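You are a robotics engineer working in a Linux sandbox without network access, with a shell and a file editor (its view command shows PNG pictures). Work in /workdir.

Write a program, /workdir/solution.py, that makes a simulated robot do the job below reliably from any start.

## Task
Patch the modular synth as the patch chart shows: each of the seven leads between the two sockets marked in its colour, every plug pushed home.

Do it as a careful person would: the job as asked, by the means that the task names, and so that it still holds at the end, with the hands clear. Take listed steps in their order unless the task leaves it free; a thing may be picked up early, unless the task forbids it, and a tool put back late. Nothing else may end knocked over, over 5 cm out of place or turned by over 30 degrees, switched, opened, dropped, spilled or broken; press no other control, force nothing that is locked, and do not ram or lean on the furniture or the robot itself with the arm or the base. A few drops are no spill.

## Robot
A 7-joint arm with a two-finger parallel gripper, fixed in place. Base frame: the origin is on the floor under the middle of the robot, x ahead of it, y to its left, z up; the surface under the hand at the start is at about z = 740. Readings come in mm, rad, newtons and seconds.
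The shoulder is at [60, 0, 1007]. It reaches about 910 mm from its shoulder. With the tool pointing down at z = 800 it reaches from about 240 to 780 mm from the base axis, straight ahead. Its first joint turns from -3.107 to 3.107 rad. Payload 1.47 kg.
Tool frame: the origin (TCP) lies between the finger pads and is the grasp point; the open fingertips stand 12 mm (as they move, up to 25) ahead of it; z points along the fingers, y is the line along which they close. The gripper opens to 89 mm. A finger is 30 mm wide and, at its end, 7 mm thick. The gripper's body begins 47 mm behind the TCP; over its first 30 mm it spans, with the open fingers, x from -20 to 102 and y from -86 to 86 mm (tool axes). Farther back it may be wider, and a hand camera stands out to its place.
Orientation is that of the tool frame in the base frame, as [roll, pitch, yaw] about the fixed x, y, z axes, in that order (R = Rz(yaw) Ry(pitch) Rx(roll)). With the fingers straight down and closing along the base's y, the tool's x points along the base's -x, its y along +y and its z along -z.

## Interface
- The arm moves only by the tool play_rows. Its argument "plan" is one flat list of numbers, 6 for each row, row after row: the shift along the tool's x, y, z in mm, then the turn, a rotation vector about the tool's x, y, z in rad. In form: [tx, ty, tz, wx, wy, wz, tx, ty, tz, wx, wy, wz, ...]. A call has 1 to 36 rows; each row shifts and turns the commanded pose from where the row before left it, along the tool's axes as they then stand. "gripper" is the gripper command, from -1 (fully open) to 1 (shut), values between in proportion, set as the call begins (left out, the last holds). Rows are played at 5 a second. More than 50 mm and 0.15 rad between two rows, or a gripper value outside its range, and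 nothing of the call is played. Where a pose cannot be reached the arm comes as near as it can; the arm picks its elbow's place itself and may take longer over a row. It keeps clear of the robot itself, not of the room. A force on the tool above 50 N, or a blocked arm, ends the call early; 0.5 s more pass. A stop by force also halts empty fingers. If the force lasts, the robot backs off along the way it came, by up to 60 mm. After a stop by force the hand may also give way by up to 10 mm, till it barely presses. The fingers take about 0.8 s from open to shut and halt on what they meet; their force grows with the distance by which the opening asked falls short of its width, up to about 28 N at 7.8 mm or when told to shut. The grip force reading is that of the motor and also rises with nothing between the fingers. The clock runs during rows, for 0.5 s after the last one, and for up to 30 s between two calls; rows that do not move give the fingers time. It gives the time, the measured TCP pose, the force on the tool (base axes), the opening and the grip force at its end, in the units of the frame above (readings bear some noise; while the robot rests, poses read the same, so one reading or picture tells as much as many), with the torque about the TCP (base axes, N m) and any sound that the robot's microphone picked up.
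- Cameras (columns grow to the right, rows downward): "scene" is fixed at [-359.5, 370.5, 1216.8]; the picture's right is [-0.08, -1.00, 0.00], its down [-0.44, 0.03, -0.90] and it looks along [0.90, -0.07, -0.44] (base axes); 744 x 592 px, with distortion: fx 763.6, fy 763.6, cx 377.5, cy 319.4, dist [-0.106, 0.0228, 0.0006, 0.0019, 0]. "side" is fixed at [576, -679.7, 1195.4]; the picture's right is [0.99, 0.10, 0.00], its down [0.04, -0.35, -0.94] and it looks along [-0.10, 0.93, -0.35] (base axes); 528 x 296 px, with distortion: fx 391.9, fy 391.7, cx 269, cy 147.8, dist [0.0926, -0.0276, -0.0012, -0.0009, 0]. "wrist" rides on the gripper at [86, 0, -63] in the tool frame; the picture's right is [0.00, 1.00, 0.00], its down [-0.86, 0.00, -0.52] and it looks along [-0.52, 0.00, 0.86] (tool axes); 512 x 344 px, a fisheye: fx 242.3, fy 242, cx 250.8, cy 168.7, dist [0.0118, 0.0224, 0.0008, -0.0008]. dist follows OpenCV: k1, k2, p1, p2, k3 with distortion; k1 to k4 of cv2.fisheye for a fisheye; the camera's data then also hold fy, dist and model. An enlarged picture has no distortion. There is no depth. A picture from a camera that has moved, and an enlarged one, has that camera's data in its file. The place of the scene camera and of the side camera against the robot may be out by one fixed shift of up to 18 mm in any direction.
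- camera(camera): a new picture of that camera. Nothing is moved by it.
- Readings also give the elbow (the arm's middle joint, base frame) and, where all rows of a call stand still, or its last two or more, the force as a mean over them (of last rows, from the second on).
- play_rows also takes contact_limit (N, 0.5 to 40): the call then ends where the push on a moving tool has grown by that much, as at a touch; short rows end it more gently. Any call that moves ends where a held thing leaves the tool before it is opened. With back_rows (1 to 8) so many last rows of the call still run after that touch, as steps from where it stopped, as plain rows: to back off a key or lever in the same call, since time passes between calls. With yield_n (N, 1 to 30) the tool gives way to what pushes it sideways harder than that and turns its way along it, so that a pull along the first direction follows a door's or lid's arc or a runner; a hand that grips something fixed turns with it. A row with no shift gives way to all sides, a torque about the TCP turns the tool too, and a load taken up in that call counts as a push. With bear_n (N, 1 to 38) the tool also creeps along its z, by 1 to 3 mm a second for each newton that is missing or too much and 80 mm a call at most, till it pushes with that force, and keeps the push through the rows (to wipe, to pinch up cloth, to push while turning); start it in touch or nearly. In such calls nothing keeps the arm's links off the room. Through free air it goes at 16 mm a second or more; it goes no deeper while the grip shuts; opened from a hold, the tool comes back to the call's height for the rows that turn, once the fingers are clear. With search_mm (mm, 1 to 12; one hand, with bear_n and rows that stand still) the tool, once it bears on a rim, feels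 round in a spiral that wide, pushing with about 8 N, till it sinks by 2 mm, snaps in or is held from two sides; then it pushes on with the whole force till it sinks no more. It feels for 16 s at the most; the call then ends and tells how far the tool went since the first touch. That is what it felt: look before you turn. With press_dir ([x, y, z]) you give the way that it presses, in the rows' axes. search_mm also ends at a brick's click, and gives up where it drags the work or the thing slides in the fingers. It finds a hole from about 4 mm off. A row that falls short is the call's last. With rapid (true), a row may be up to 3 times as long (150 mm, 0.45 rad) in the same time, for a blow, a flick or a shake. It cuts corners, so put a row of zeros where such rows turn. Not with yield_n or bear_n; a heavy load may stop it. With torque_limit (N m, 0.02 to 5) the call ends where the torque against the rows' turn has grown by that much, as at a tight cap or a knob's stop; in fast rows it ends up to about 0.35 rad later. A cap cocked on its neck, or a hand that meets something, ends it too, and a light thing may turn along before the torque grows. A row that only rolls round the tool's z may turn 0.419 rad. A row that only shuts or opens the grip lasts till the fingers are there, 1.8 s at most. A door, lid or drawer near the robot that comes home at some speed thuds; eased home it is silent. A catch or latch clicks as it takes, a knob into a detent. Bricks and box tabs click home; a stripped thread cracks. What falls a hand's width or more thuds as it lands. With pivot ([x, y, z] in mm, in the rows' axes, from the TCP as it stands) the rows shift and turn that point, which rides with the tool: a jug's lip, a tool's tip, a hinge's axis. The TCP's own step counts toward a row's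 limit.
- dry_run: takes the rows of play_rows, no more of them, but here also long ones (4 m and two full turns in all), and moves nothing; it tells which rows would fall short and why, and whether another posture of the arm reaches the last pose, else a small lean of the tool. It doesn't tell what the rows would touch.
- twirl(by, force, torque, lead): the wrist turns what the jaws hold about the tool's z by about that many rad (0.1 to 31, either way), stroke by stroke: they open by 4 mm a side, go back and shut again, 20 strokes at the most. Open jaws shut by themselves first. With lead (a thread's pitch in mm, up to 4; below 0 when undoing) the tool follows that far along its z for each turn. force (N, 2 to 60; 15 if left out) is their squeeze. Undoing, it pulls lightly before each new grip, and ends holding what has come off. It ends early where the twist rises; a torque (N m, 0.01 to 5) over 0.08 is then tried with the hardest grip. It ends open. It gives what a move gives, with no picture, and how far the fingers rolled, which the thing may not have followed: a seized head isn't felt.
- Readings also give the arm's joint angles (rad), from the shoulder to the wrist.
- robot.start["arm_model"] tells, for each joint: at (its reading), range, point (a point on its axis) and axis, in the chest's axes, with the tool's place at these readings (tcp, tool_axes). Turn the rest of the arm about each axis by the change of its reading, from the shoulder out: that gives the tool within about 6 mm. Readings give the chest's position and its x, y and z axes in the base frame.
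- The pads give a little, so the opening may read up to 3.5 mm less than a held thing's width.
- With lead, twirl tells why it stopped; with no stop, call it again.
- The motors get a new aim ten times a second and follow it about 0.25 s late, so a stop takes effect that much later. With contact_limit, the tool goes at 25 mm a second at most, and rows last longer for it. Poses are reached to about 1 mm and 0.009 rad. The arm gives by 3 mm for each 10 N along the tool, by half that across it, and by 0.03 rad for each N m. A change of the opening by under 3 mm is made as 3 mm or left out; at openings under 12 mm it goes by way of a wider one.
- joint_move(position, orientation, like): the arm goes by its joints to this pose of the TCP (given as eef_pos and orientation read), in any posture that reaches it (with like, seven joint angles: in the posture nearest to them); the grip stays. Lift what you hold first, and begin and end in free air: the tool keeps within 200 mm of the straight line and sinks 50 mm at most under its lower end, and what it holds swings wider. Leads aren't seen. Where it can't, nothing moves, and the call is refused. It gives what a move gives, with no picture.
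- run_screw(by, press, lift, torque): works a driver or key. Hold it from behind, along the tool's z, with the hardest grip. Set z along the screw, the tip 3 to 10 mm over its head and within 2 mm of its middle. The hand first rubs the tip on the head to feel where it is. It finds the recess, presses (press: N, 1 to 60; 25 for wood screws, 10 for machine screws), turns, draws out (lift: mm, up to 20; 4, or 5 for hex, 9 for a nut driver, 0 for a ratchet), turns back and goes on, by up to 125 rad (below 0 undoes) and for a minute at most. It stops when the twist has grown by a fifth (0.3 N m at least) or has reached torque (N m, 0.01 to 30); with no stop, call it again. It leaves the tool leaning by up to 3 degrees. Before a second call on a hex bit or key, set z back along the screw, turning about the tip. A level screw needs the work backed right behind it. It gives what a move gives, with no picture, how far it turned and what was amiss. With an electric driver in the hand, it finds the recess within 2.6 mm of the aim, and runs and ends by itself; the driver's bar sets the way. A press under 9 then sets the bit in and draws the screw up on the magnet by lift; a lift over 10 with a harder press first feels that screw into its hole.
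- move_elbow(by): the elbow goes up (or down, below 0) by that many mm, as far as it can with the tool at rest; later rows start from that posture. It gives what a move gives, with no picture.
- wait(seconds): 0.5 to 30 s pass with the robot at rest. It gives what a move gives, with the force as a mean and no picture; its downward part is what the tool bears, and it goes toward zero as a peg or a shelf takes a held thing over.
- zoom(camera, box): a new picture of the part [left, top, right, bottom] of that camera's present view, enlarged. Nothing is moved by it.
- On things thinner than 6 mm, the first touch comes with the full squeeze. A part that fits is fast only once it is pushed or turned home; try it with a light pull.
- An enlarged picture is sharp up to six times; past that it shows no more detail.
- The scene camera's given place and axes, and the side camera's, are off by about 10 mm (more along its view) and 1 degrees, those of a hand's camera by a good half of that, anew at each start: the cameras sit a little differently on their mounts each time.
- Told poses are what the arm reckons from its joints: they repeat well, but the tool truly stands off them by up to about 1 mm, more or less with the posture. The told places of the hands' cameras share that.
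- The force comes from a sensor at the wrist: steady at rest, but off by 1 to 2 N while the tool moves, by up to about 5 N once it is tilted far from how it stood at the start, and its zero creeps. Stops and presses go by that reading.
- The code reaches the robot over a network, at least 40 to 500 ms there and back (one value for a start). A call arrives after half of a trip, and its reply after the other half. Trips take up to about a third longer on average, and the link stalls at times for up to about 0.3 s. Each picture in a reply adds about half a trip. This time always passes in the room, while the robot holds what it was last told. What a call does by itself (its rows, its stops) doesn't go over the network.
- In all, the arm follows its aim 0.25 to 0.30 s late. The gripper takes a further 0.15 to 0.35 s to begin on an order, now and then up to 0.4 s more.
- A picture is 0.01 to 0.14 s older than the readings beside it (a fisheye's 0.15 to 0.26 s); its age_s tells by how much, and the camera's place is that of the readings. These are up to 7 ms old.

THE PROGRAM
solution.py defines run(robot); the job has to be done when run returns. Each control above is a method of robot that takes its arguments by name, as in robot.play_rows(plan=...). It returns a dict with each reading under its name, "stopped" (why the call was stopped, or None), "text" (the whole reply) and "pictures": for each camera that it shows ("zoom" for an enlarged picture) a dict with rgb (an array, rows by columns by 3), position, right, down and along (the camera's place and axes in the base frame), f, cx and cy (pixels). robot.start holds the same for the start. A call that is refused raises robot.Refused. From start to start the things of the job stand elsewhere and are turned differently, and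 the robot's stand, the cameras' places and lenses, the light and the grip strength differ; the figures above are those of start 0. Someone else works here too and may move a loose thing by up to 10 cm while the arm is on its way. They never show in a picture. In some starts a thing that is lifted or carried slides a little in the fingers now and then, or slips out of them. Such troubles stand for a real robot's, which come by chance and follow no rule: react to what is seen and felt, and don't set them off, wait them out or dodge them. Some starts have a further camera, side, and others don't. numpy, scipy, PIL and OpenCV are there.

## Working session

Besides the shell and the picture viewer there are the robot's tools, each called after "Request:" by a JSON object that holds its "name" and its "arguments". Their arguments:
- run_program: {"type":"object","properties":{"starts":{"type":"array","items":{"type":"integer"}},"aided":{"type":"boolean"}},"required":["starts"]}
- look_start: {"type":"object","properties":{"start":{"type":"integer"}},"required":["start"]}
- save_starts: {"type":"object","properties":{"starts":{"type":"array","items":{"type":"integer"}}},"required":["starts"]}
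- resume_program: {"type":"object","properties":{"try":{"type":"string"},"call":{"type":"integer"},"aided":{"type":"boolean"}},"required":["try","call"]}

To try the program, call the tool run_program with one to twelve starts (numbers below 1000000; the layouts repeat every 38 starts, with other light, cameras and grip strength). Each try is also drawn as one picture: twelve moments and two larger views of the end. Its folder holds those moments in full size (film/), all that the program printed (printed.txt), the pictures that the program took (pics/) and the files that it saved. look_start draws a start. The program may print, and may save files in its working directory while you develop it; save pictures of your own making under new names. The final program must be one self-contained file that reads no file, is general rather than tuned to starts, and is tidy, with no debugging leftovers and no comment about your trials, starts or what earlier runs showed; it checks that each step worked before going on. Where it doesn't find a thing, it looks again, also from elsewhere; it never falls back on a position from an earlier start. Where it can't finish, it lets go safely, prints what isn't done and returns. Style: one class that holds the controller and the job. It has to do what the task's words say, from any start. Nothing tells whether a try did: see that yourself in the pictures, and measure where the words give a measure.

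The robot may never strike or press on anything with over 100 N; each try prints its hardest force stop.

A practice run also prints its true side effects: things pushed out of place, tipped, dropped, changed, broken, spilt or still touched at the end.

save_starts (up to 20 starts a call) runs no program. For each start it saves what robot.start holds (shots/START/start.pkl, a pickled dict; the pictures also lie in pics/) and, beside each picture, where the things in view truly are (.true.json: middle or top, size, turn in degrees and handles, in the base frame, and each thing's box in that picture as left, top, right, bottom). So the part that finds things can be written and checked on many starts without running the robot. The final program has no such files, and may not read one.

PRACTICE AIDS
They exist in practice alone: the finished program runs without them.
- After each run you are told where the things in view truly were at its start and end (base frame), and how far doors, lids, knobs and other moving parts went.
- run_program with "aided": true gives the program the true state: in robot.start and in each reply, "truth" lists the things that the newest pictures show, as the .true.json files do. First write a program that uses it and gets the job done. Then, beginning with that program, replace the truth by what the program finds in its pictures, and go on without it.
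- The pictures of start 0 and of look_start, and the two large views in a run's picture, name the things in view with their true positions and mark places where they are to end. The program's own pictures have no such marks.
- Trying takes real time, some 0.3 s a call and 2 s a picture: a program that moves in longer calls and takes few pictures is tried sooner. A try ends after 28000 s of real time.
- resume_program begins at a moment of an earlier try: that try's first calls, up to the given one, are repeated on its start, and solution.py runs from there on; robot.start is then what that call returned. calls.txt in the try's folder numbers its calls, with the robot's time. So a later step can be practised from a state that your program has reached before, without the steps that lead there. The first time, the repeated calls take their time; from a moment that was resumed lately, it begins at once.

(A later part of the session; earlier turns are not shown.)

Request:
{"name": "run_program", "arguments": {"starts": [12,1,28]}}

```text
start 12: the program ran to its end; ended at 1198 s after 763 calls; force stops 0; side effects: none; picture: runs/056_start12/film.png
truly, at the start (base frame, mm): red patch lead middle [404.0, 240.0, 742.0]; red patch plug middle [413.0, 141.0, 745.0], turned -159.0 degrees; red patch plug middle [455.0, 154.0, 745.0], turned -160.0 degrees; yellow patch lead middle [244.0, -307.0, 742.0]; yellow patch plug middle [266.0, -209.0, 745.0], turned 157.0 degrees; yellow patch plug middle [306.0, -228.0, 745.0], turned 158.0 degrees; purple patch lead middle [503.0, -485.0, 742.0]; purple patch plug middle [475.0, -390.0, 745.0], turned -174.0 degrees; purple patch plug middle [518.0, -386.0, 745.0], turned -173.0 degrees; blue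 patch lead middle [231.0, 91.0, 742.0]; blue patch plug middle [243.0, -8.0, 745.0], turned -158.0 degrees; blue patch plug middle [285.0, 7.0, 745.0], turned -158.0 degrees; green patch lead middle [512.0, 201.0, 742.0]; green patch plug middle [490.0, 103.0, 745.0], turned -177.0 degrees; green patch plug middle [534.0, 103.0, 745.0], turned -177.0 degrees; orange patch lead middle [407.0, -493.0, 742.0]
truly, at the end (base frame, mm): red patch lead middle [460.0, -58.0, 893.0]; red patch plug middle [437.0, -29.0, 803.0], turned 149.0 degrees; red patch plug middle [435.0, -64.0, 803.0], turned 172.0 degrees; yellow patch lead middle [242.0, -305.0, 743.0]; yellow patch plug middle [265.0, -209.0, 745.0], turned 153.0 degrees; yellow patch plug middle [305.0, -227.0, 746.0], turned 151.0 degrees; purple patch lead middle [411.0, -81.0, 828.0]; purple patch plug middle [439.0, 6.0, 803.0], turned -62.0 degrees; purple patch plug middle [429.0, -168.0, 803.0], turned -25.0 degrees; blue patch lead middle [231.0, 88.0, 743.0]; blue patch plug middle [242.0, -9.0, 745.0], turned -160.0 degrees; blue patch plug middle [281.0, 1.0, 746.0], turned -162.0 degrees; green patch lead middle [383.0, -192.0, 825.0]; green patch plug middle [425.0, -238.0, 803.0], turned 141.0 degrees; green patch plug middle [392.0, -131.0, 803.0], turned 117.0 degrees; orange patch lead middle [407.0, -493.0, 742.0]
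red [1, 1] 236; purple lead: the purple plug did not find its socket
purple [1, 1] 619; green [1, 1] 858; white [1, 1] 1189;

start 1: the program ran to its end; ended at 1220 s after 719 calls; force stops 0; side effects: none; picture: runs/056_start1/film.png
truly, at the start (base frame, mm): red patch lead middle [328.0, 577.0, 744.0]; red patch plug middle [381.0, 492.0, 745.0], turned -138.0 degrees; red patch plug middle [408.0, 523.0, 745.0], turned -50.0 degrees; yellow patch lead middle [671.0, -27.0, 742.0]; yellow patch plug middle [603.0, 46.0, 745.0], turned -148.0 degrees; yellow patch plug middle [641.0, 68.0, 745.0], turned -147.0 degrees; purple patch lead middle [867.0, 93.0, 742.0]; purple patch plug middle [790.0, 156.0, 745.0], turned -140.0 degrees; purple patch plug middle [825.0, 183.0, 745.0], turned -139.0 degrees; blue patch lead middle [307.0, 375.0, 742.0]; blue patch plug middle [372.0, 300.0, 745.0], turned -124.0 degrees; blue patch plug middle [398.0, 335.0, 745.0], turned -124.0 degrees; green patch lead middle [374.0, 606.0, 744.0]; green patch plug middle [451.0, 551.0, 745.0], turned -109.0 degrees; green patch plug middle [476.0, 585.0, 745.0], turned -131.0 degrees; orange patch lead middle [794.0, 31.0, 742.0]
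truly, at the end (base frame, mm): red patch lead middle [545.0, 425.0, 893.0]; red patch plug middle [508.0, 428.0, 803.0], turned -163.0 degrees; red patch plug middle [532.0, 403.0, 803.0], turned -138.0 degrees; yellow patch lead middle [671.0, -27.0, 742.0]; yellow patch plug middle [603.0, 46.0, 745.0], turned -150.0 degrees; yellow patch plug middle [642.0, 68.0, 745.0], turned -150.0 degrees; purple patch lead middle [544.0, 382.0, 885.0]; purple patch plug middle [483.0, 453.0, 803.0], turned 6.0 degrees; purple patch plug middle [606.0, 328.0, 803.0], turned -94.0 degrees; blue patch lead middle [307.0, 375.0, 742.0]; blue patch plug middle [372.0, 300.0, 746.0], turned -126.0 degrees; blue patch plug middle [398.0, 335.0, 745.0], turned -128.0 degrees; green patch lead middle [602.0, 329.0, 874.0]; green patch plug middle [655.0, 278.0, 803.0], turned -135.0 degrees; green patch plug middle [554.0, 325.0, 803.0], turned -115.0 degrees; orange patch lead middle [791.0, 28.0, 743.0]
red [1, 1] 234; purple [1, 1] 478; green lead: the fingers did not close on the green plug's barrel
green lead: the fingers did not close on the green plug's barrel
green lead: the fingers did not close on the green plug's barrel
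green lead: the fingers did not close on the green plug's barrel
green [1, 1] 922; white [1, 1] 1213;

start 28: the program ran to its end; ended at 1341 s after 795 calls; force stops 0; side effects: none; picture: runs/056_start28/film.png
truly, at the start (base frame, mm): red patch lead middle [574.0, -149.0, 742.0]; red patch plug middle [484.0, -191.0, 745.0], turned 131.0 degrees; red patch plug middle [511.0, -225.0, 745.0], turned 130.0 degrees; yellow patch lead middle [42.0, -470.0, 742.0]; yellow patch plug middle [102.0, -390.0, 745.0], turned 133.0 degrees; yellow patch plug middle [131.0, -424.0, 745.0], turned 134.0 degrees; purple patch lead middle [116.0, -708.0, 742.0]; purple patch plug middle [163.0, -620.0, 745.0], turned 141.0 degrees; purple patch plug middle [196.0, -649.0, 745.0], turned 142.0 degrees; blue patch lead middle [373.0, -20.0, 742.0]; blue patch plug middle [309.0, -96.0, 745.0], turned 155.0 degrees; blue patch plug middle [348.0, -116.0, 745.0], turned 155.0 degrees; green patch lead middle [675.0, -231.0, 742.0]; green patch plug middle [598.0, -295.0, 745.0], turned 146.0 degrees; green patch plug middle [633.0, -322.0, 745.0], turned 146.0 degrees; orange patch lead middle [48.0, -577.0, 742.0]
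truly, at the end (base frame, mm): red patch lead middle [445.0, -322.0, 889.0]; red patch plug middle [426.0, -297.0, 803.0], turned 118.0 degrees; red patch plug middle [401.0, -322.0, 803.0], turned 162.0 degrees; yellow patch lead middle [42.0, -470.0, 742.0]; yellow patch plug middle [102.0, -390.0, 745.0], turned 133.0 degrees; yellow patch plug middle [131.0, -424.0, 745.0], turned 134.0 degrees; purple patch lead middle [386.0, -334.0, 889.0]; purple patch plug middle [450.0, -272.0, 803.0], turned 157.0 degrees; purple patch plug middle [328.0, -397.0, 803.0], turned 81.0 degrees; blue patch lead middle [373.0, -20.0, 742.0]; blue patch plug middle [309.0, -96.0, 745.0], turned 152.0 degrees; blue patch plug middle [348.0, -116.0, 745.0], turned 155.0 degrees; green patch lead middle [318.0, -395.0, 890.0]; green patch plug middle [279.0, -447.0, 803.0], turned 161.0 degrees; green patch plug middle [324.0, -344.0, 803.0], turned -70.0 degrees; orange patch lead middle [48.0, -577.0, 742.0]
red lead: the plug slipped out of the fingers
red [1, 1] 302; purple [1, 1] 693; green [1, 1] 993; white [1, 1] 1298;
```

```bash
cd /workdir && for s in 12 1 28; do echo == $s; grep -nE "^(> (take |grasp|spread|let_go|set_in|tug)|! (grasp|set_in|bring|lay))|< plugs_near" runs/056_start$s/log.txt | cut -c1-170; done | sed -n 1,140p
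```

```text
== 12
68:> take red
82:< plugs_near [[Plug([457.9  144.43 745.22],[ 0.31 -0.95 -0.  ]),[V,V]],[Plug([416.04 130.89 745.24],[ 0.31 -0.95 -0.  ]),[V,V]]]
88:> grasp red Plug([416.04 130.89 745.24],[ 0.31 -0.95 -0.  ]) Grip(75,-1,28,0)
141:> set_in red [1,1] -0.58
182:> take red
196:< plugs_near [[Plug([ 310.8  -126.97  748.28],[-0.84 -0.07 -0.55]),[V,V]]]
202:> grasp red Plug([ 310.8  -126.97  748.28],[-0.84 -0.07 -0.55]) Grip(75,-1,28,-35)
232:> set_in red [1,2] 0.64
293:> take purple
307:< plugs_near [[Plug([ 517.14 -374.22  745.25],[-0.07  1.   -0.  ]),[V,V]],[Plug([ 473.14 -377.45  745.35],[-0.07  1.   -0.  ]),[V,V]]]
312:> grasp purple Plug([ 473.14 -377.45  745.35],[-0.07  1.   -0.  ]) Grip(89,1,27,0)
328:> spread
367:< plugs_near [[Plug([ 328.64 -123.32  745.1 ],[ 0.82  0.57 -0.06]),[V,V]],[Plug([ 259.07 -266.08  745.57],[ 0.68 -0.72 -0.18]),[V,V]]]
373:> grasp purple Plug([ 328.64 -123.32  745.1 ],[ 0.82  0.57 -0.06]) Grip(75,-1,28,0)
422:> set_in purple [1,0] -0.58
472:> take purple
484:< plugs_near [[Plug([ 317.22 -158.94  746.79],[-0.85 -0.33 -0.41]),[V,V]]]
490:> grasp purple Plug([ 317.22 -158.94  746.79],[-0.85 -0.33 -0.41]) Grip(75,-1,28,0)
520:> set_in purple [1,5] 0.12
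627:! set_in Failed: the purple plug did not find its socket
631:> let_go purple
663:> take purple
674:< plugs_near [[Plug([ 300.84 -145.75  745.11],[-0.26 -0.96 -0.12]),[V,V]]]
679:> grasp purple Plug([ 300.84 -145.75  745.11],[-0.26 -0.96 -0.12]) Grip(75,-1,28,0)
710:> set_in purple [1,5] 0.29
772:> take green
787:< plugs_near [[Plug([534.21  93.24 745.27],[ 0.01 -1.   -0.  ]),[V,V]],[Plug([490.31  92.85 745.29],[ 0.   -1.   -0.02]),[V,V]]]
792:> grasp green Plug([534.21  93.24 745.27],[ 0.01 -1.   -0.  ]) Grip(89,-1,27,0)
809:> spread
845:< plugs_near [[Plug([ 279.92 -177.66  744.95],[-0.25 -0.93 -0.26]),[V,V]]]
850:> grasp green Plug([ 279.92 -177.66  744.95],[-0.25 -0.93 -0.26]) Grip(75,-1,28,0)
890:> set_in green [0,4] -1.10
937:> take green
950:< plugs_near [[Plug([ 261.32 -285.6   745.34],[-0.49 -0.87 -0.  ]),[V,V]]]
955:> grasp green Plug([ 261.32 -285.6   745.34],[-0.49 -0.87 -0.  ]) Grip(75,-1,28,8)
986:> set_in green [1,7] 0.12
1046:> take white
1063:< plugs_near [[Plug([ 491.69 -322.1   795.53],[0.98 0.03 0.19]),[V,V]],[Plug([ 491.2  -298.79  786.95],[ 0.9  -0.06 -0.42]),[V,V]]]
1065:> tug white [ 456.38 -323.35  788.64]
1098:< plugs_near []
1122:< plugs_near [[Plug([375.84 124.31 745.32],[ 0.26 -0.97 -0.  ]),[V,V]],[Plug([333.39 112.84 745.49],[ 0.26 -0.97 -0.01]),[V,V]]]
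1127:> grasp white Plug([375.84 124.31 745.32],[ 0.26 -0.97 -0.  ]) Grip(89,1,27,0)
1144:> spread
1182:< plugs_near [[Plug([ 285.39 -181.61  745.32],[ 0.14 -0.99 -0.  ]),[V,V]]]
1187:> grasp white Plug([ 285.39 -181.61  745.32],[ 0.14 -0.99 -0.  ]) Grip(75,-1,28,0)
1227:> set_in white [0,8] -0.06
1281:> take white
1306:< plugs_near [[Plug([ 317.36 -345.08  744.99],[-0.95 -0.13 -0.28]),[V,V]]]
1311:> grasp white Plug([ 317.36 -345.08  744.99],[-0.95 -0.13 -0.28]) Grip(75,-1,28,0)
1341:> set_in white [0,9] -0.06
== 1
69:> take red
82:< plugs_near [[Plug([414.62 512.81 744.99],[ 0.67 -0.74 -0.01]),[V,V]],[Plug([387.76 482.28 745.05],[ 0.69 -0.72 -0.  ]),[V,V]]]
87:> grasp red Plug([387.76 482.28 745.05],[ 0.69 -0.72 -0.  ]) Grip(75,-1,28,0)
127:> set_in red [1,1] 0.26
171:> take red
184:< plugs_near [[Plug([489.63 272.61 748.84],[-0.51 -0.61 -0.6 ]),[V,V]]]
190:> grasp red Plug([489.63 272.61 748.84],[-0.51 -0.61 -0.6 ]) Grip(75,-1,28,0)
219:> set_in red [1,2] 0.78
283:> take purple
297:< plugs_near [[Plug([781.66 164.61 745.11],[-0.62  0.79 -0.  ]),[V,V]],[Plug([816.34 191.68 745.  ],[-0.62  0.79 -0.  ]),[V,V]]]
302:> grasp purple Plug([781.66 164.61 745.11],[-0.62  0.79 -0.  ]) Grip(105,-1,4,0)
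319:> spread
354:< plugs_near [[Plug([358.54 274.48 745.31],[-0.24  0.97 -0.05]),[V,V]]]
359:> grasp purple Plug([358.54 274.48 745.31],[-0.24  0.97 -0.05]) Grip(75,-1,28,0)
399:> set_in purple [1,0] 0.26
450:> take purple
462:< plugs_near [[Plug([453.22 306.6  747.57],[-0.59 -0.64 -0.49]),[V,V]]]
467:> grasp purple Plug([453.22 306.6  747.57],[-0.59 -0.64 -0.49]) Grip(75,-1,28,0)
498:> set_in purple [1,5] 0.78
564:> take green
579:< plugs_near [[Plug([451.15 550.75 745.38],[0.98 0.19 0.  ]),[V,V]],[Plug([450.97 563.6  745.16],[ 1.   -0.02  0.  ]),[V,V]]]
585:> grasp green Plug([450.97 563.6  745.16],[ 1.   -0.02  0.  ]) Grip(75,-1,27,-8)
602:! grasp Failed: the fingers did not close on the green plug's barrel
607:> let_go green
639:> take green
653:< plugs_near [[Plug([451.57 549.41 745.41],[0.98 0.19 0.  ]),[V,V]],[Plug([450.13 562.83 745.35],[ 1.   -0.01 -0.  ]),[V,V]]]
658:> grasp green Plug([451.57 549.41 745.41],[0.98 0.19 0.  ]) Grip(75,-1,28,8)
675:! grasp Failed: the fingers did not close on the green plug's barrel
680:> let_go green
717:> take green
731:< plugs_near [[Plug([451.2  551.08 745.55],[0.98 0.19 0.01]),[V,V]],[Plug([451.58 563.49 745.4 ],[ 1.   -0.02 -0.01]),[V,V]]]
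736:> grasp green Plug([451.2  551.08 745.55],[0.98 0.19 0.01]) Grip(75,1,27,8)
753:! grasp Failed: the fingers did not close on the green plug's barrel
758:> let_go green
790:> take green
805:< plugs_near [[Plug([451.96 551.25 745.28],[0.98 0.22 0.  ]),[V,V]],[Plug([451.75 562.86 745.09],[ 1.   -0.02 -0.02]),[V,V]]]
810:> grasp green Plug([451.96 551.25 745.28],[0.98 0.22 0.  ]) Grip(75,-1,28,8)
827:! grasp Failed: the fingers did not close on the green plug's barrel
832:> let_go green
864:> take green
876:< plugs_near [[Plug([451.96 563.37 745.21],[ 1.   -0.02 -0.03]),[V,V]]]
878:> tug green [415.98 564.03 746.2 ]
912:< plugs_near [[Plug([298.89 426.11 745.58],[ 0.18  0.98 -0.03]),[V,V]],[Plug([371.9  344.57 749.28],[ 1.   -0.02  0.02]),[V,V]]]
917:> grasp green Plug([371.9  344.57 749.28],[ 1.   -0.02  0.02]) Grip(75,-1,28,15)
956:> set_in green [0,4] 1.13
1005:> take green
1016:< plugs_near [[Plug([382.91 346.4  750.2 ],[-0.81 -0.49 -0.33]),[V,V]]]
1021:> grasp green Plug([382.91 346.4  750.2 ],[-0.81 -0.49 -0.33]) Grip(75,-1,28,15)
1053:> set_in green [1,7] 0.78
1118:> take white
1132:< plugs_near [[Plug([369.11 418.28 745.33],[ 0.59 -0.81  0.  ]),[V,V]],[Plug([333.05 395.81 745.47],[ 0.59 -0.81  0.01]),[V,V]]]
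1137:> grasp white Plug([369.11 418.28 745.33],[ 0.59 -0.81  0.  ]) Grip(89,-1,27,0)
1153:> spread
1189:< plugs_near [[Plug([485.46 125.01 745.46],[-0.05 -1.   -0.08]),[V,V]]]
1194:> grasp white Plug([485.46 125.01 745.46],[-0.05 -1.   -0.08]) Grip(75,-1,28,0)
1232:> set_in white [0,8] 0.26
1281:> take white
1293:< plugs_near [[Plug([661.57 138.11 745.23],[-0.64 -0.73 -0.23]),[V,V]]]
1298:> grasp white Plug([661.57 138.11 745.23],[-0.64 -0.73 -0.23]) Grip(89,-1,27,0)
1338:< plugs_near [[Plug([480.34 223.16 745.17],[-0.96  0.04 -0.28]),[V,V]]]
1343:> grasp white Plug([480.34 223.16 745.17],[-0.96  0.04 -0.28]) Grip(75,-1,28,0)
1373:> set_in white [0,9] 0.78
== 28
68:> take red
82:< plugs_near [[Plug([ 502.82 -231.83  745.03],[-0.79 -0.62 -0.  ]),[V,V]],[Plug([ 475.72 -196.94  745.15],[-0.79 -0.61 -0.  ]),[V,V]]]
87:> grasp red Plug([ 502.82 -231.83  745.03],[-0.79 -0.62 -0.  ]) Grip(75,-1,28,0)
127:> set_in red [1,2] -0.25
169:> take red
182:< plugs_near [[Plug([ 396.04 -137.13  747.25],[-0.48  0.76 -0.45]),[V,V]]]
188:> grasp red Plug([ 396.04 -137.13  747.25],[-0.48  0.76 -0.45]) Grip(75,-1,28,0)
211:! lay_down Failed: the plug slipped out of the fingers
214:> let_go red
228:> take red
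239:< plugs_near [[Plug([ 347.15 -164.58  745.95],[-0.83  0.42 -0.37]),[V,V]]]
244:> grasp red Plug([ 347.15 -164.58  745.95],[-0.83  0.42 -0.37]) Grip(79,-1,28,15)
274:> set_in red [1,1] -1.12
335:> take purple
349:< plugs_near [[Plug([ 170.82 -611.26  745.21],[ 0.66  0.75 -0.  ]),[V,V]],[Plug([ 204.29 -640.32  745.08],[0.66 0.75 0.  ]),[V,V]]]
354:> grasp purple Plug([ 204.29 -640.32  745.08],[0.66 0.75 0.  ]) Grip(89,-1,27,0)
371:> spread
488:< plugs_near [[Plug([ 306.7  -184.94  745.23],[ 0.79  0.6  -0.13]),[V,V]]]
494:> grasp purple Plug([ 306.7  -184.94  745.23],[ 0.79  0.6  -0.13]) Grip(75,-1,28,0)
537:> set_in purple [1,5] -0.25
591:> take purple
603:< plugs_near [[Plug([ 315.3  -290.09  751.35],[-0.47  0.41 -0.78]),[V,V]]]
608:> grasp purple Plug([ 315.3  -290.09  751.35],[-0.47  0.41 -0.78]) Grip(45,-1,12,0)
647:< plugs_near [[Plug([ 271.36 -231.13  745.27],[-0.67  0.68 -0.29]),[V,V]]]
652:> grasp purple Plug([ 271.36 -231.13  745.27],[-0.67  0.68 -0.29]) Grip(75,-1,28,0)
```

```bash
cd /workdir && sed -n 1046,1122p runs/056_start12/log.txt | cut -c1-180; sed -n 371,420p runs/056_start28/log.txt | cut -c1-170; ls runs/056_start12/*.jpg | tr '\n' ' '
```

```text
> take white
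> locate white
> plugs_near white [329.56 124.73 745.5 ]
! plugs_near Failed: no pose to look from
> plugs_near white [ 476.59 -322.34  798.5 ]
   [548 t=885.2] joint_move 0  p=[396.6, -213.5, 1007.5] F=[0.3, -1.7, 2.3] w=25.9 q=[-1.3, -0.8, 0.5, 2.9, -1.4, -0.3, 1.3]   
   [549 t=887.4] joint_move 0  p=[428.3, -284.0, 1004.7] F=[0.7, -0.9, 0.5] w=25.9 q=[-0.7, -0.2, 0.1, 2.3, -0.1, 0.8, 0.4]   
   [550 t=888.5] joint_move 0  p=[432.9, -294.1, 1005.1] F=[0.8, -0.9, 0.7] w=25.9 q=[-0.7, -0.2, 0.0, 2.2, 0.0, 0.9, 0.2]   
   [551 t=890.1] play_rows 4 {'gripper': 0.51} p=[432.7, -294.2, 1005.1] F=[0.7, -0.9, 0.8] w=22.1 q=[-0.7, -0.2, 0.0, 2.2, 0.0, 0.9, 0.2]   
   [552 t=891.0] play_rows 1  p=[432.7, -294.1, 1005.1] F=[0.7, -0.6, 0.6] w=22.1 q=[-0.7, -0.2, 0.0, 2.2, 0.0, 0.9, 0.2]   
   [553] zoom {'camera': 'wrist', 'box': [143, 36, 368, 194]}
   [554 t=893.5] joint_move 0  p=[501.5, -345.3, 989.4] F=[0.9, -0.4, 0.1] w=22.1 q=[-0.6, 0.5, -0.0, 1.3, -0.0, 1.6, -0.8]   
   [555 t=894.4] play_rows 1  p=[501.2, -345.2, 989.4] F=[1.1, -0.4, -0.1] w=22.1 q=[-0.6, 0.5, -0.0, 1.3, -0.0, 1.6, -0.8]   
   [556] zoom {'camera': 'wrist', 'box': [142, 35, 368, 193]}
< fit_plug [Plug([ 491.69 -322.1   795.53],[0.98 0.03 0.19]),0.83]
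< fit_plug [Plug([ 491.2  -298.79  786.95],[ 0.9  -0.06 -0.42]),0.80]
< fit_plug [Plug([ 365.57 -315.68  791.18],[-0.97  0.08  0.24]),0.70]
< plugs_near [[Plug([ 491.69 -322.1   795.53],[0.98 0.03 0.19]),[V,V]],[Plug([ 491.2  -298.79  786.95],[ 0.9  -0.06 -0.42]),[V,V]]]
< locate [[Plug([ 491.69 -322.1   795.53],[0.98 0.03 0.19]),[V,V]],[Plug([ 491.2  -298.79  786.95],[ 0.9  -0.06 -0.42]),[V,V]]]
> tug white [ 456.38 -323.35  788.64]
   [557 t=898.8] joint_move 0  p=[413.6, -294.1, 1005.1] F=[0.9, -0.9, 0.8] w=22.1 q=[-0.6, -0.2, -0.1, 2.3, 0.0, 0.9, -0.3]   
   [558 t=899.6] play_rows 1  p=[413.5, -294.1, 1004.9] F=[0.9, -1.0, 0.7] w=22.1 q=[-0.6, -0.2, -0.1, 2.3, 0.0, 0.9, -0.3]   
   [559] zoom {'camera': 'wrist', 'box': [132, 28, 376, 199]}
   [560 t=902.7] joint_move 0  p=[409.9, -296.2, 1004.4] F=[0.9, -1.0, 0.7] w=22.1 q=[-0.7, -0.2, 0.0, 2.3, 0.0, 0.9, 1.2]   
   [561 t=903.6] play_rows 1  p=[409.9, -296.1, 1004.4] F=[0.7, -0.9, 0.7] w=22.1 q=[-0.7, -0.2, 0.0, 2.3, 0.0, 0.9, 1.2]   
   [562] zoom {'camera': 'wrist', 'box': [133, 29, 377, 200]}
   [563 t=906.2] joint_move 0  p=[492.2, -351.7, 1005.9] F=[1.3, 0.0, -0.2] w=22.1 q=[-0.7, 0.5, 0.0, 1.3, -0.0, 1.6, 0.8]   
   [564 t=907.1] play_rows 1  p=[492.2, -351.7, 1006.2] F=[1.0, -0.5, -0.1] w=22.1 q=[-0.7, 0.5, 0.0, 1.3, -0.0, 1.6, 0.8]   
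   [565] zoom {'camera': 'wrist', 'box': [133, 28, 377, 199]}
   [566 t=910.1] joint_move 0  p=[461.5, -255.0, 1009.2] F=[1.1, -0.3, 0.1] w=22.1 q=[-0.5, -0.0, -0.1, 1.9, -0.0, 1.2, 2.3]   
   [567 t=911.6] play_rows 4  p=[461.3, -255.7, 950.7] F=[1.2, -0.4, 0.1] w=22.1 q=[-0.5, 0.0, -0.1, 2.0, 0.0, 1.1, 2.3]   
   [568 t=914.0] play_rows 9 {'contact_limit': 3.0} p=[461.1, -255.4, 937.8] F=[1.2, -0.4, 0.2] w=22.1 q=[-0.5, 0.1, -0.1, 2.1, 0.0, 1.0, 2.3]   
   [569 t=915.7] play_rows 2 {'gripper': 1.0} p=[461.1, -255.4, 937.9] F=[1.0, -0.6, 0.1] w=0.0 q=[-0.5, 0.1, -0.1, 2.1, 0.0, 1.0, 2.3]   
   [570 t=917.5] joint_move 0  p=[461.2, -256.7, 1178.2] F=[1.1, -0.3, 0.4] w=0.0 q=[-0.5, 0.1, -0.1, 1.3, 0.0, 1.7, 2.3]   
   [571 t=920.0] joint_move 0  p=[234.8, -243.9, 1178.2] F=[1.3, -0.5, 0.3] w=0.0 q=[-0.2, -0.6, -0.4, 1.9, -0.2, 1.8, 2.2]   
   [572 t=936.6] play_rows 9 {'contact_limit': 4} p=[234.5, -243.8, 782.9] F=[1.5, -0.7, 0.5] w=0.0 q=[-0.2, -0.2, -0.8, 2.8, -0.4, 0.5, 2.1]   
> release
   [573 t=938.2] play_rows 3 {'gripper': 0.51} p=[234.5, -243.9, 783.0] F=[1.1, -0.4, 0.2] w=22.1 q=[-0.2, -0.2, -0.8, 2.8, -0.4, 0.5, 2.1]   
   [574 t=939.5] play_rows 3  p=[235.0, -243.5, 853.4] F=[1.1, -0.5, 0.5] w=22.1 q=[-0.3, -0.5, -0.7, 2.8, -0.5, 0.8, 2.2]   
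   [575] zoom {'camera': 'scene', 'box': [141, 209, 544, 531]}
   [576] zoom {'camera': 'scene', 'box': [141, 209, 544, 531]}
> locate white
> plugs_near white [ 235.17 -243.04  740.  ]
   [577 t=942.5] joint_move 0  p=[264.5, -275.1, 949.4] F=[1.3, -0.3, 0.1] w=22.1 q=[-0.9, -0.2, -0.0, 2.3, -0.0, 1.3, 2.4]   
   [578 t=943.4] play_rows 1  p=[264.5, -275.0, 949.4] F=[1.5, -0.4, -0.2] w=22.1 q=[-0.9, -0.2, -0.0, 2.3, -0.0, 1.3, 2.4]   
   [579] zoom {'camera': 'wrist', 'box': [142, 35, 367, 192]}
   [580 t=947.1] joint_move 0  p=[260.9, -265.3, 931.5] F=[1.6, -0.5, 0.1] w=22.1 q=[-0.9, -0.3, -0.0, 2.4, -0.0, 1.2, 0.4]   
   [581 t=948.0] play_rows 1  p=[260.9, -265.4, 931.6] F=[1.4, -0.2, 0.1] w=22.1 q=[-0.9, -0.3, -0.0, 2.4, -0.0, 1.2, 0.4]   
   [582] zoom {'camera': 'wrist', 'box': [143, 36, 367, 194]}
   [583 t=951.5] joint_move 0  p=[228.4, -244.7, 934.1] F=[1.2, -0.7, 0.3] w=22.1 q=[-1.1, -0.6, 0.2, 2.7, 0.1, 1.1, -1.4]   
   [584 t=952.3] play_rows 1  p=[228.5, -244.7, 934.1] F=[1.5, -0.5, 0.4] w=22.1 q=[-1.1, -0.6, 0.2, 2.7, 0.1, 1.1, -1.4]   
   [585] zoom {'camera': 'wrist', 'box': [143, 36, 368, 194]}
< plugs_near []
> survey [[0,-120],[-290,-10],[290,-10]]
   [586 t=955.3] joint_move 0  p=[337.9, -141.1, 1057.2] F=[1.5, -0.3, 0.0] w=22.1 q=[-0.5, -0.4, 0.0, 2.1, 0.0, 1.6, -2.4]   
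   [587 t=956.2] play_rows 1  p=[337.6, -141.4, 1056.9] F=[1.5, -0.2, -0.1] w=22.1 q=[-0.5, -0.4, 0.0, 2.1, 0.0, 1.6, -2.4]   
   [588] zoom {'camera': 'wrist', 'box': [106, 8, 403, 216]}
   [589 t=960.2] joint_move 0  p=[447.0, 166.2, 1057.7] F=[1.4, -0.3, -0.2] w=22.1 q=[0.4, -0.0, 0.0, 1.8, 0.0, 1.6, -2.5]   
   [590 t=961.9] play_rows 1  p=[446.2, 167.0, 1057.7] F=[1.6, -0.2, -0.3] w=22.1 q=[0.4, -0.0, 0.0, 1.8, 0.0, 1.6, -2.5]   
   [591] zoom {'camera': 'wrist', 'box': [107, 8, 404, 216]}
   [592 t=966.0] joint_move 0  p=[397.9, -335.0, 1058.8] F=[1.4, -0.3, 0.1] w=22.1 q=[-0.6, 0.1, -0.2, 1.7, 0.0, 1.5, -2.3]   
   [593 t=967.1] joint_move 0  p=[391.1, -405.9, 1059.0] F=[1.3, -0.3, 0.4] w=22.1 q=[-0.8, 0.2, -0.0, 1.6, 0.0, 1.4, -2.2]   
   [594 t=968.8] play_rows 1  p=[390.6, -407.1, 1058.9] F=[1.3, -0.6, 0.3] w=22.1 q=[-0.8, 0.2, -0.0, 1.6, 0.0, 1.4, -2.3]   
   [595] zoom {'camera': 'wrist', 'box': [106, 8, 403, 216]}
> plugs_near white [330.54 123.55 745.5 ]
   [596 t=973.0] joint_move 0  p=[374.2, 38.5, 1030.6] F=[1.6, -0.3, -0.1] w=22.1 q=[0.3, -0.4, -0.2, 2.2, -0.0, 1.5, -2.4]   
   [597 t=974.2] joint_move 0  p=[370.3, 137.0, 954.9] F=[1.5, -0.2, -0.1] w=22.1 q=[0.6, -0.3, -0.2, 2.3, -0.0, 1.3, -2.5]   
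   [598 t=975.1] play_rows 1  p=[370.7, 136.1, 955.0] F=[1.7, -0.4, -0.1] w=22.1 q=[0.6, -0.3, -0.2, 2.3, -0.0, 1.3, -2.5]   
   [599] zoom {'camera': 'wrist', 'box': [143, 35, 368, 193]}
   [600 t=978.2] joint_move 0  p=[365.0, 131.0, 936.9] F=[1.6, -0.2, -0.1] w=22.1 q=[0.4, -0.3, 0.0, 2.4, 0.0, 1.2, -1.0]   
   [601 t=979.0] play_rows 1  p=[364.8, 130.9, 936.8] F=[1.7, -0.4, -0.1] w=22.1 q=[0.4, -0.3, 0.0, 2.4, 0.0, 1.2, -1.0]   
   [602] zoom {'camera': 'wrist', 'box': [142, 35, 368, 193]}
< fit_plug [Plug([375.78 123.99 744.58],[ 0.26 -0.97  0.  ]),1.00]
< fit_plug [Plug([375.84 124.31 745.32],[ 0.26 -0.97 -0.  ]),1.00]
< fit_plug [Plug([333.37 112.82 745.43],[ 0.26 -0.97 -0.01]),1.00]
< fit_plug [Plug([333.39 112.84 745.49],[ 0.26 -0.97 -0.01]),1.00]
< plugs_near [[Plug([375.84 124.31 745.32],[ 0.26 -0.97 -0.  ]),[V,V]],[Plug([333.39 112.84 745.49],[ 0.26 -0.97 -0.01]),[V,V]]]
> spread
> lay_out [ 139.64 -289.03  740.07] [349.55 -74.7  740.07] M
> hoist
   [182 t=347.8] joint_move 0  p=[178.3, -593.8, 1105.1] F=[0.2, 0.0, -0.8] w=9.9 q=[-1.3, 0.6, -0.1, 0.9, 0.0, 1.7, 0.9]   
   [183 t=349.9] joint_move 0  p=[48.9, -466.4, 1105.4] F=[0.1, 0.1, -0.1] w=9.9 q=[-1.4, -0.0, -0.2, 1.7, -0.0, 1.5, 0.7]   
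   [184 t=351.7] joint_move 0  p=[139.7, -288.1, 1105.2] F=[0.2, 0.2, -0.2] w=9.9 q=[-1.3, -0.6, -0.0, 2.2, -0.0, 1.6, 1.0]   
   [185 t=354.7] wait 0 {'seconds': 2} p=[139.7, -288.8, 1105.5] F=[0.1, 0.4, -0.4] w=9.9 q=[-1.3, -0.6, -0.0, 2.2, -0.0, 1.6, 1.0]   
   [186 t=356.1] joint_move 0  p=[139.4, -289.1, 1079.0] F=[0.2, 0.3, -0.3] w=9.9 q=[-1.3, -0.6, -0.0, 2.3, -0.0, 1.5, 1.0]   
   [187 t=358.1] wait 0 {'seconds': 1} p=[139.5, -289.0, 1079.0] F=[0.0, 0.1, -0.2] w=9.9 q=[-1.3, -0.6, -0.0, 2.3, -0.0, 1.5, 1.0]   
   [188] joint_move REFUSED it found no way there; nothing moved [-1.3 -0.8  0.2  2.4  0.2  1.5  1.2]
   [188] joint_move REFUSED it found no way there; nothing moved [-1.3 -0.7  0.1  2.4  0.1  1.5  1.1]
   [188 t=360.4] joint_move 0  p=[157.9, -270.6, 1070.1] F=[0.0, 0.3, -0.4] w=9.9 q=[-1.3, -0.6, 0.0, 2.3, 0.0, 1.5, 1.0]   
   [189] joint_move REFUSED it found no way there; nothing moved [-1.3 -0.7  0.1  2.4  0.1  1.5  1.1]
   [189] joint_move REFUSED it found no way there; nothing moved [-1.3 -0.7  0.1  2.3  0.   1.5  1.1]
   [189 t=362.6] joint_move 0  p=[162.2, -265.8, 1068.7] F=[0.1, 0.3, -0.2] w=9.9 q=[-1.3, -0.7, 0.0, 2.3, 0.0, 1.5, 1.1]   
   [190] joint_move REFUSED it found no way there; nothing moved [-1.3 -0.7  0.1  2.3  0.   1.5  1.1]
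   [190 t=365.1] play_rows 3  p=[166.9, -260.0, 1065.5] F=[0.1, 0.2, -0.3] w=9.9 q=[-1.4, -0.7, 0.1, 2.3, 0.1, 1.5, 1.0]   
   [191] joint_move REFUSED it found no way there; nothing moved [-1.3 -0.7  0.1  2.4  0.1  1.5  1.1]
   [191] joint_move REFUSED it found no way there; nothing moved [-1.3 -0.7  0.1  2.3  0.1  1.5  1.1]
   [191 t=367.8] play_rows 3  p=[171.6, -256.0, 1064.4] F=[0.1, 0.3, -0.3] w=9.9 q=[-1.4, -0.7, 0.1, 2.3, 0.1, 1.5, 1.0]   
   [192] joint_move REFUSED it found no way there; nothing moved [-1.3 -0.7  0.1  2.4  0.1  1.5  1.1]
   [192 t=369.8] play_rows 3  p=[176.2, -251.3, 1061.9] F=[0.1, 0.3, -0.2] w=9.9 q=[-1.4, -0.7, 0.2, 2.4, 0.1, 1.5, 1.0]   
   [193] joint_move REFUSED it found no way there; nothing moved [-1.3 -0.8  0.2  2.4  0.2  1.5  1.2]
   [193] joint_move REFUSED it found no way there; nothing moved [-1.3 -0.7  0.2  2.4  0.1  1.5  1.1]
   [193] joint_move REFUSED it found no way there; nothing moved [-1.3 -0.7  0.1  2.4  0.1  1.5  1.1]
   [193] joint_move REFUSED it found no way there; nothing moved [-1.3 -0.7  0.1  2.4  0.1  1.5  1.1]
   [193 t=373.2] play_rows 3  p=[181.4, -246.3, 1059.1] F=[0.1, 0.1, -0.3] w=9.9 q=[-1.4, -0.7, 0.2, 2.4, 0.1, 1.5, 1.0]   
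   [194] joint_move REFUSED it found no way there; nothing moved [-1.3 -0.7  0.1  2.4  0.1  1.5  1.1]
   [194 t=375.3] play_rows 3  p=[185.0, -241.4, 1058.1] F=[0.3, 0.1, -0.4] w=9.9 q=[-1.4, -0.7, 0.2, 2.4, 0.1, 1.5, 1.0]   
   [195] joint_move REFUSED it found no way there; nothing moved [-1.3 -0.7  0.2  2.4  0.1  1.5  1.1]
   [195] joint_move REFUSED it found no way there; nothing moved [-1.3 -0.7  0.1  2.4  0.1  1.5  1.1]
   [195 t=377.8] play_rows 3  p=[190.0, -237.3, 1055.3] F=[0.2, 0.2, -0.2] w=9.9 q=[-1.4, -0.7, 0.2, 2.4, 0.2, 1.5, 1.0]   
   [196] joint_move REFUSED it found no way there; nothing moved [-1.3 -0.7  0.2  2.4  0.1  1.5  1.1]
   [196 t=379.9] play_rows 3  p=[195.4, -231.6, 1053.9] F=[0.3, 0.2, -0.1] w=9.9 q=[-1.4, -0.8, 0.2, 2.4, 0.2, 1.5, 1.0]   
   [197] joint_move REFUSED it found no way there; nothing moved [-1.3 -0.8  0.2  2.4  0.2  1.5  1.2]
   [197] joint_move REFUSED it found no way there; nothing moved [-1.3 -0.8  0.2  2.4  0.1  1.5  1.1]
   [197] joint_move REFUSED it found no way there; nothing moved [-1.3 -0.7  0.2  2.4  0.1  1.5  1.1]
   [197 t=382.8] play_rows 3  p=[199.0, -227.8, 1051.4] F=[0.2, 0.4, -0.3] w=9.9 q=[-1.4, -0.8, 0.3, 2.4, 0.2, 1.5, 1.1]   
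   [198] joint_move REFUSED it found no way there; nothing moved [-1.3 -0.8  0.2  2.4  0.1  1.5  1.1]
   [198 t=384.9] play_rows 3  p=[204.3, -222.5, 1049.3] F=[0.4, 0.2, -0.5] w=9.9 q=[-1.4, -0.8, 0.3, 2.4, 0.2, 1.5, 1.0]   
   [199] joint_move REFUSED it found no way there; nothing moved [-1.3 -0.8  0.2  2.4  0.2  1.5  1.2]
   [199] joint_move REFUSED it found no way there; nothing moved [-1.3 -0.8  0.2  2.4  0.1  1.5  1.1]
   [199 t=387.3] play_rows 3  p=[208.8, -217.9, 1046.6] F=[0.0, 0.3, -0.5] w=9.9 q=[-1.4, -0.8, 0.3, 2.4, 0.2, 1.5, 1.1]   
   [200] joint_move REFUSED it found no way there; nothing moved [-1.3 -0.8  0.2  2.4  0.2  1.5  1.2]
   [200 t=389.4] play_rows 3  p=[212.7, -213.6, 1045.8] F=[0.2, 0.2, -0.4] w=9.9 q=[-1.4, -0.8, 0.3, 2.4, 0.2, 1.5, 1.1]   
   [201] joint_move REFUSED it found no way there; nothing moved [-1.3 -0.9  0.5  2.6  0.4  1.3  1.3]
   [201] joint_move REFUSED it found no way there; nothing moved [-1.3 -0.8  0.4  2.5  0.3  1.4  1.2]
   [201] joint_move REFUSED it found no way there; nothing moved [-1.4 -0.8  0.3  2.5  0.3  1.5  1.1]
   [201] joint_move REFUSED it found no way there; nothing moved [-1.4 -0.8  0.3  2.5  0.2  1.5  1.1]
   [201] joint_move REFUSED it found no way there; nothing moved [-1.4 -0.8  0.3  2.5  0.2  1.5  1.1]
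runs/056_start12/d_0180_release.jpg runs/056_start12/d_0350_release.jpg runs/056_start12/d_0351_let_go.jpg runs/056_start12/d_0441_release.jpg runs/056_start12/d_0575_release.jpg runs/056_start12/d_0576_tug.jpg runs/056_start12/d_0629_release.jpg runs/056_start12/n_0337_f_set_in.jpg runs/056_start12/n_0338_w_set_in.jpg 
```

```bash
cd /workdir && ls && wc -l src/*.py && ls dev | head -80
```

```text
dev
pics
runs
shots
solution.py
src
start0
    78 src/00_head.py
   155 src/10_geom.py
   129 src/15_arm.py
   186 src/20_synth.py
    58 src/25_chart.py
   287 src/30_plugs.py
   152 src/40_room.py
   109 src/45_grips.py
   342 src/60_job.py
    94 src/62_find.py
   261 src/64_take.py
   290 src/66_plug.py
   101 src/68_main.py
  2242 total
_sol.py
at.sh
cal12.pkl
ck.py
coarse.pkl
col.py
data.py
e1.py
e10.py
e11.py
e12.py
e13.py
e14.py
e15.py
e16.py
e17.py
e18.py
e19.py
e2.py
e20.py
e3.py
e4.py
e5.py
e6.py
e7.py
e8.py
e9.py
ed.py
final_047.py
final_053.py
final_054.py
geo.py
gs.py
heights.py
hi.sh
kin.py
lib0.py
load.py
measure.py
mk.py
montage.py
out
pic.py
pk.py
pk2.py
pushstat.py
rec.py
show.sh
src_031
src_038
src_040
src_042
src_045
src_047
src_053
src_swivel
t1.py
t10.py
t11.py
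t12.py
t13.py
t14.py
t15.py
t16.py
t17.py
t18.py
t19.py
t2.py
t20.py
t21.py
t22.py
t23.py
t24.py
t25.py
t26.py
t27.py
t28.py
t29.py
t3.py
t30.py
```

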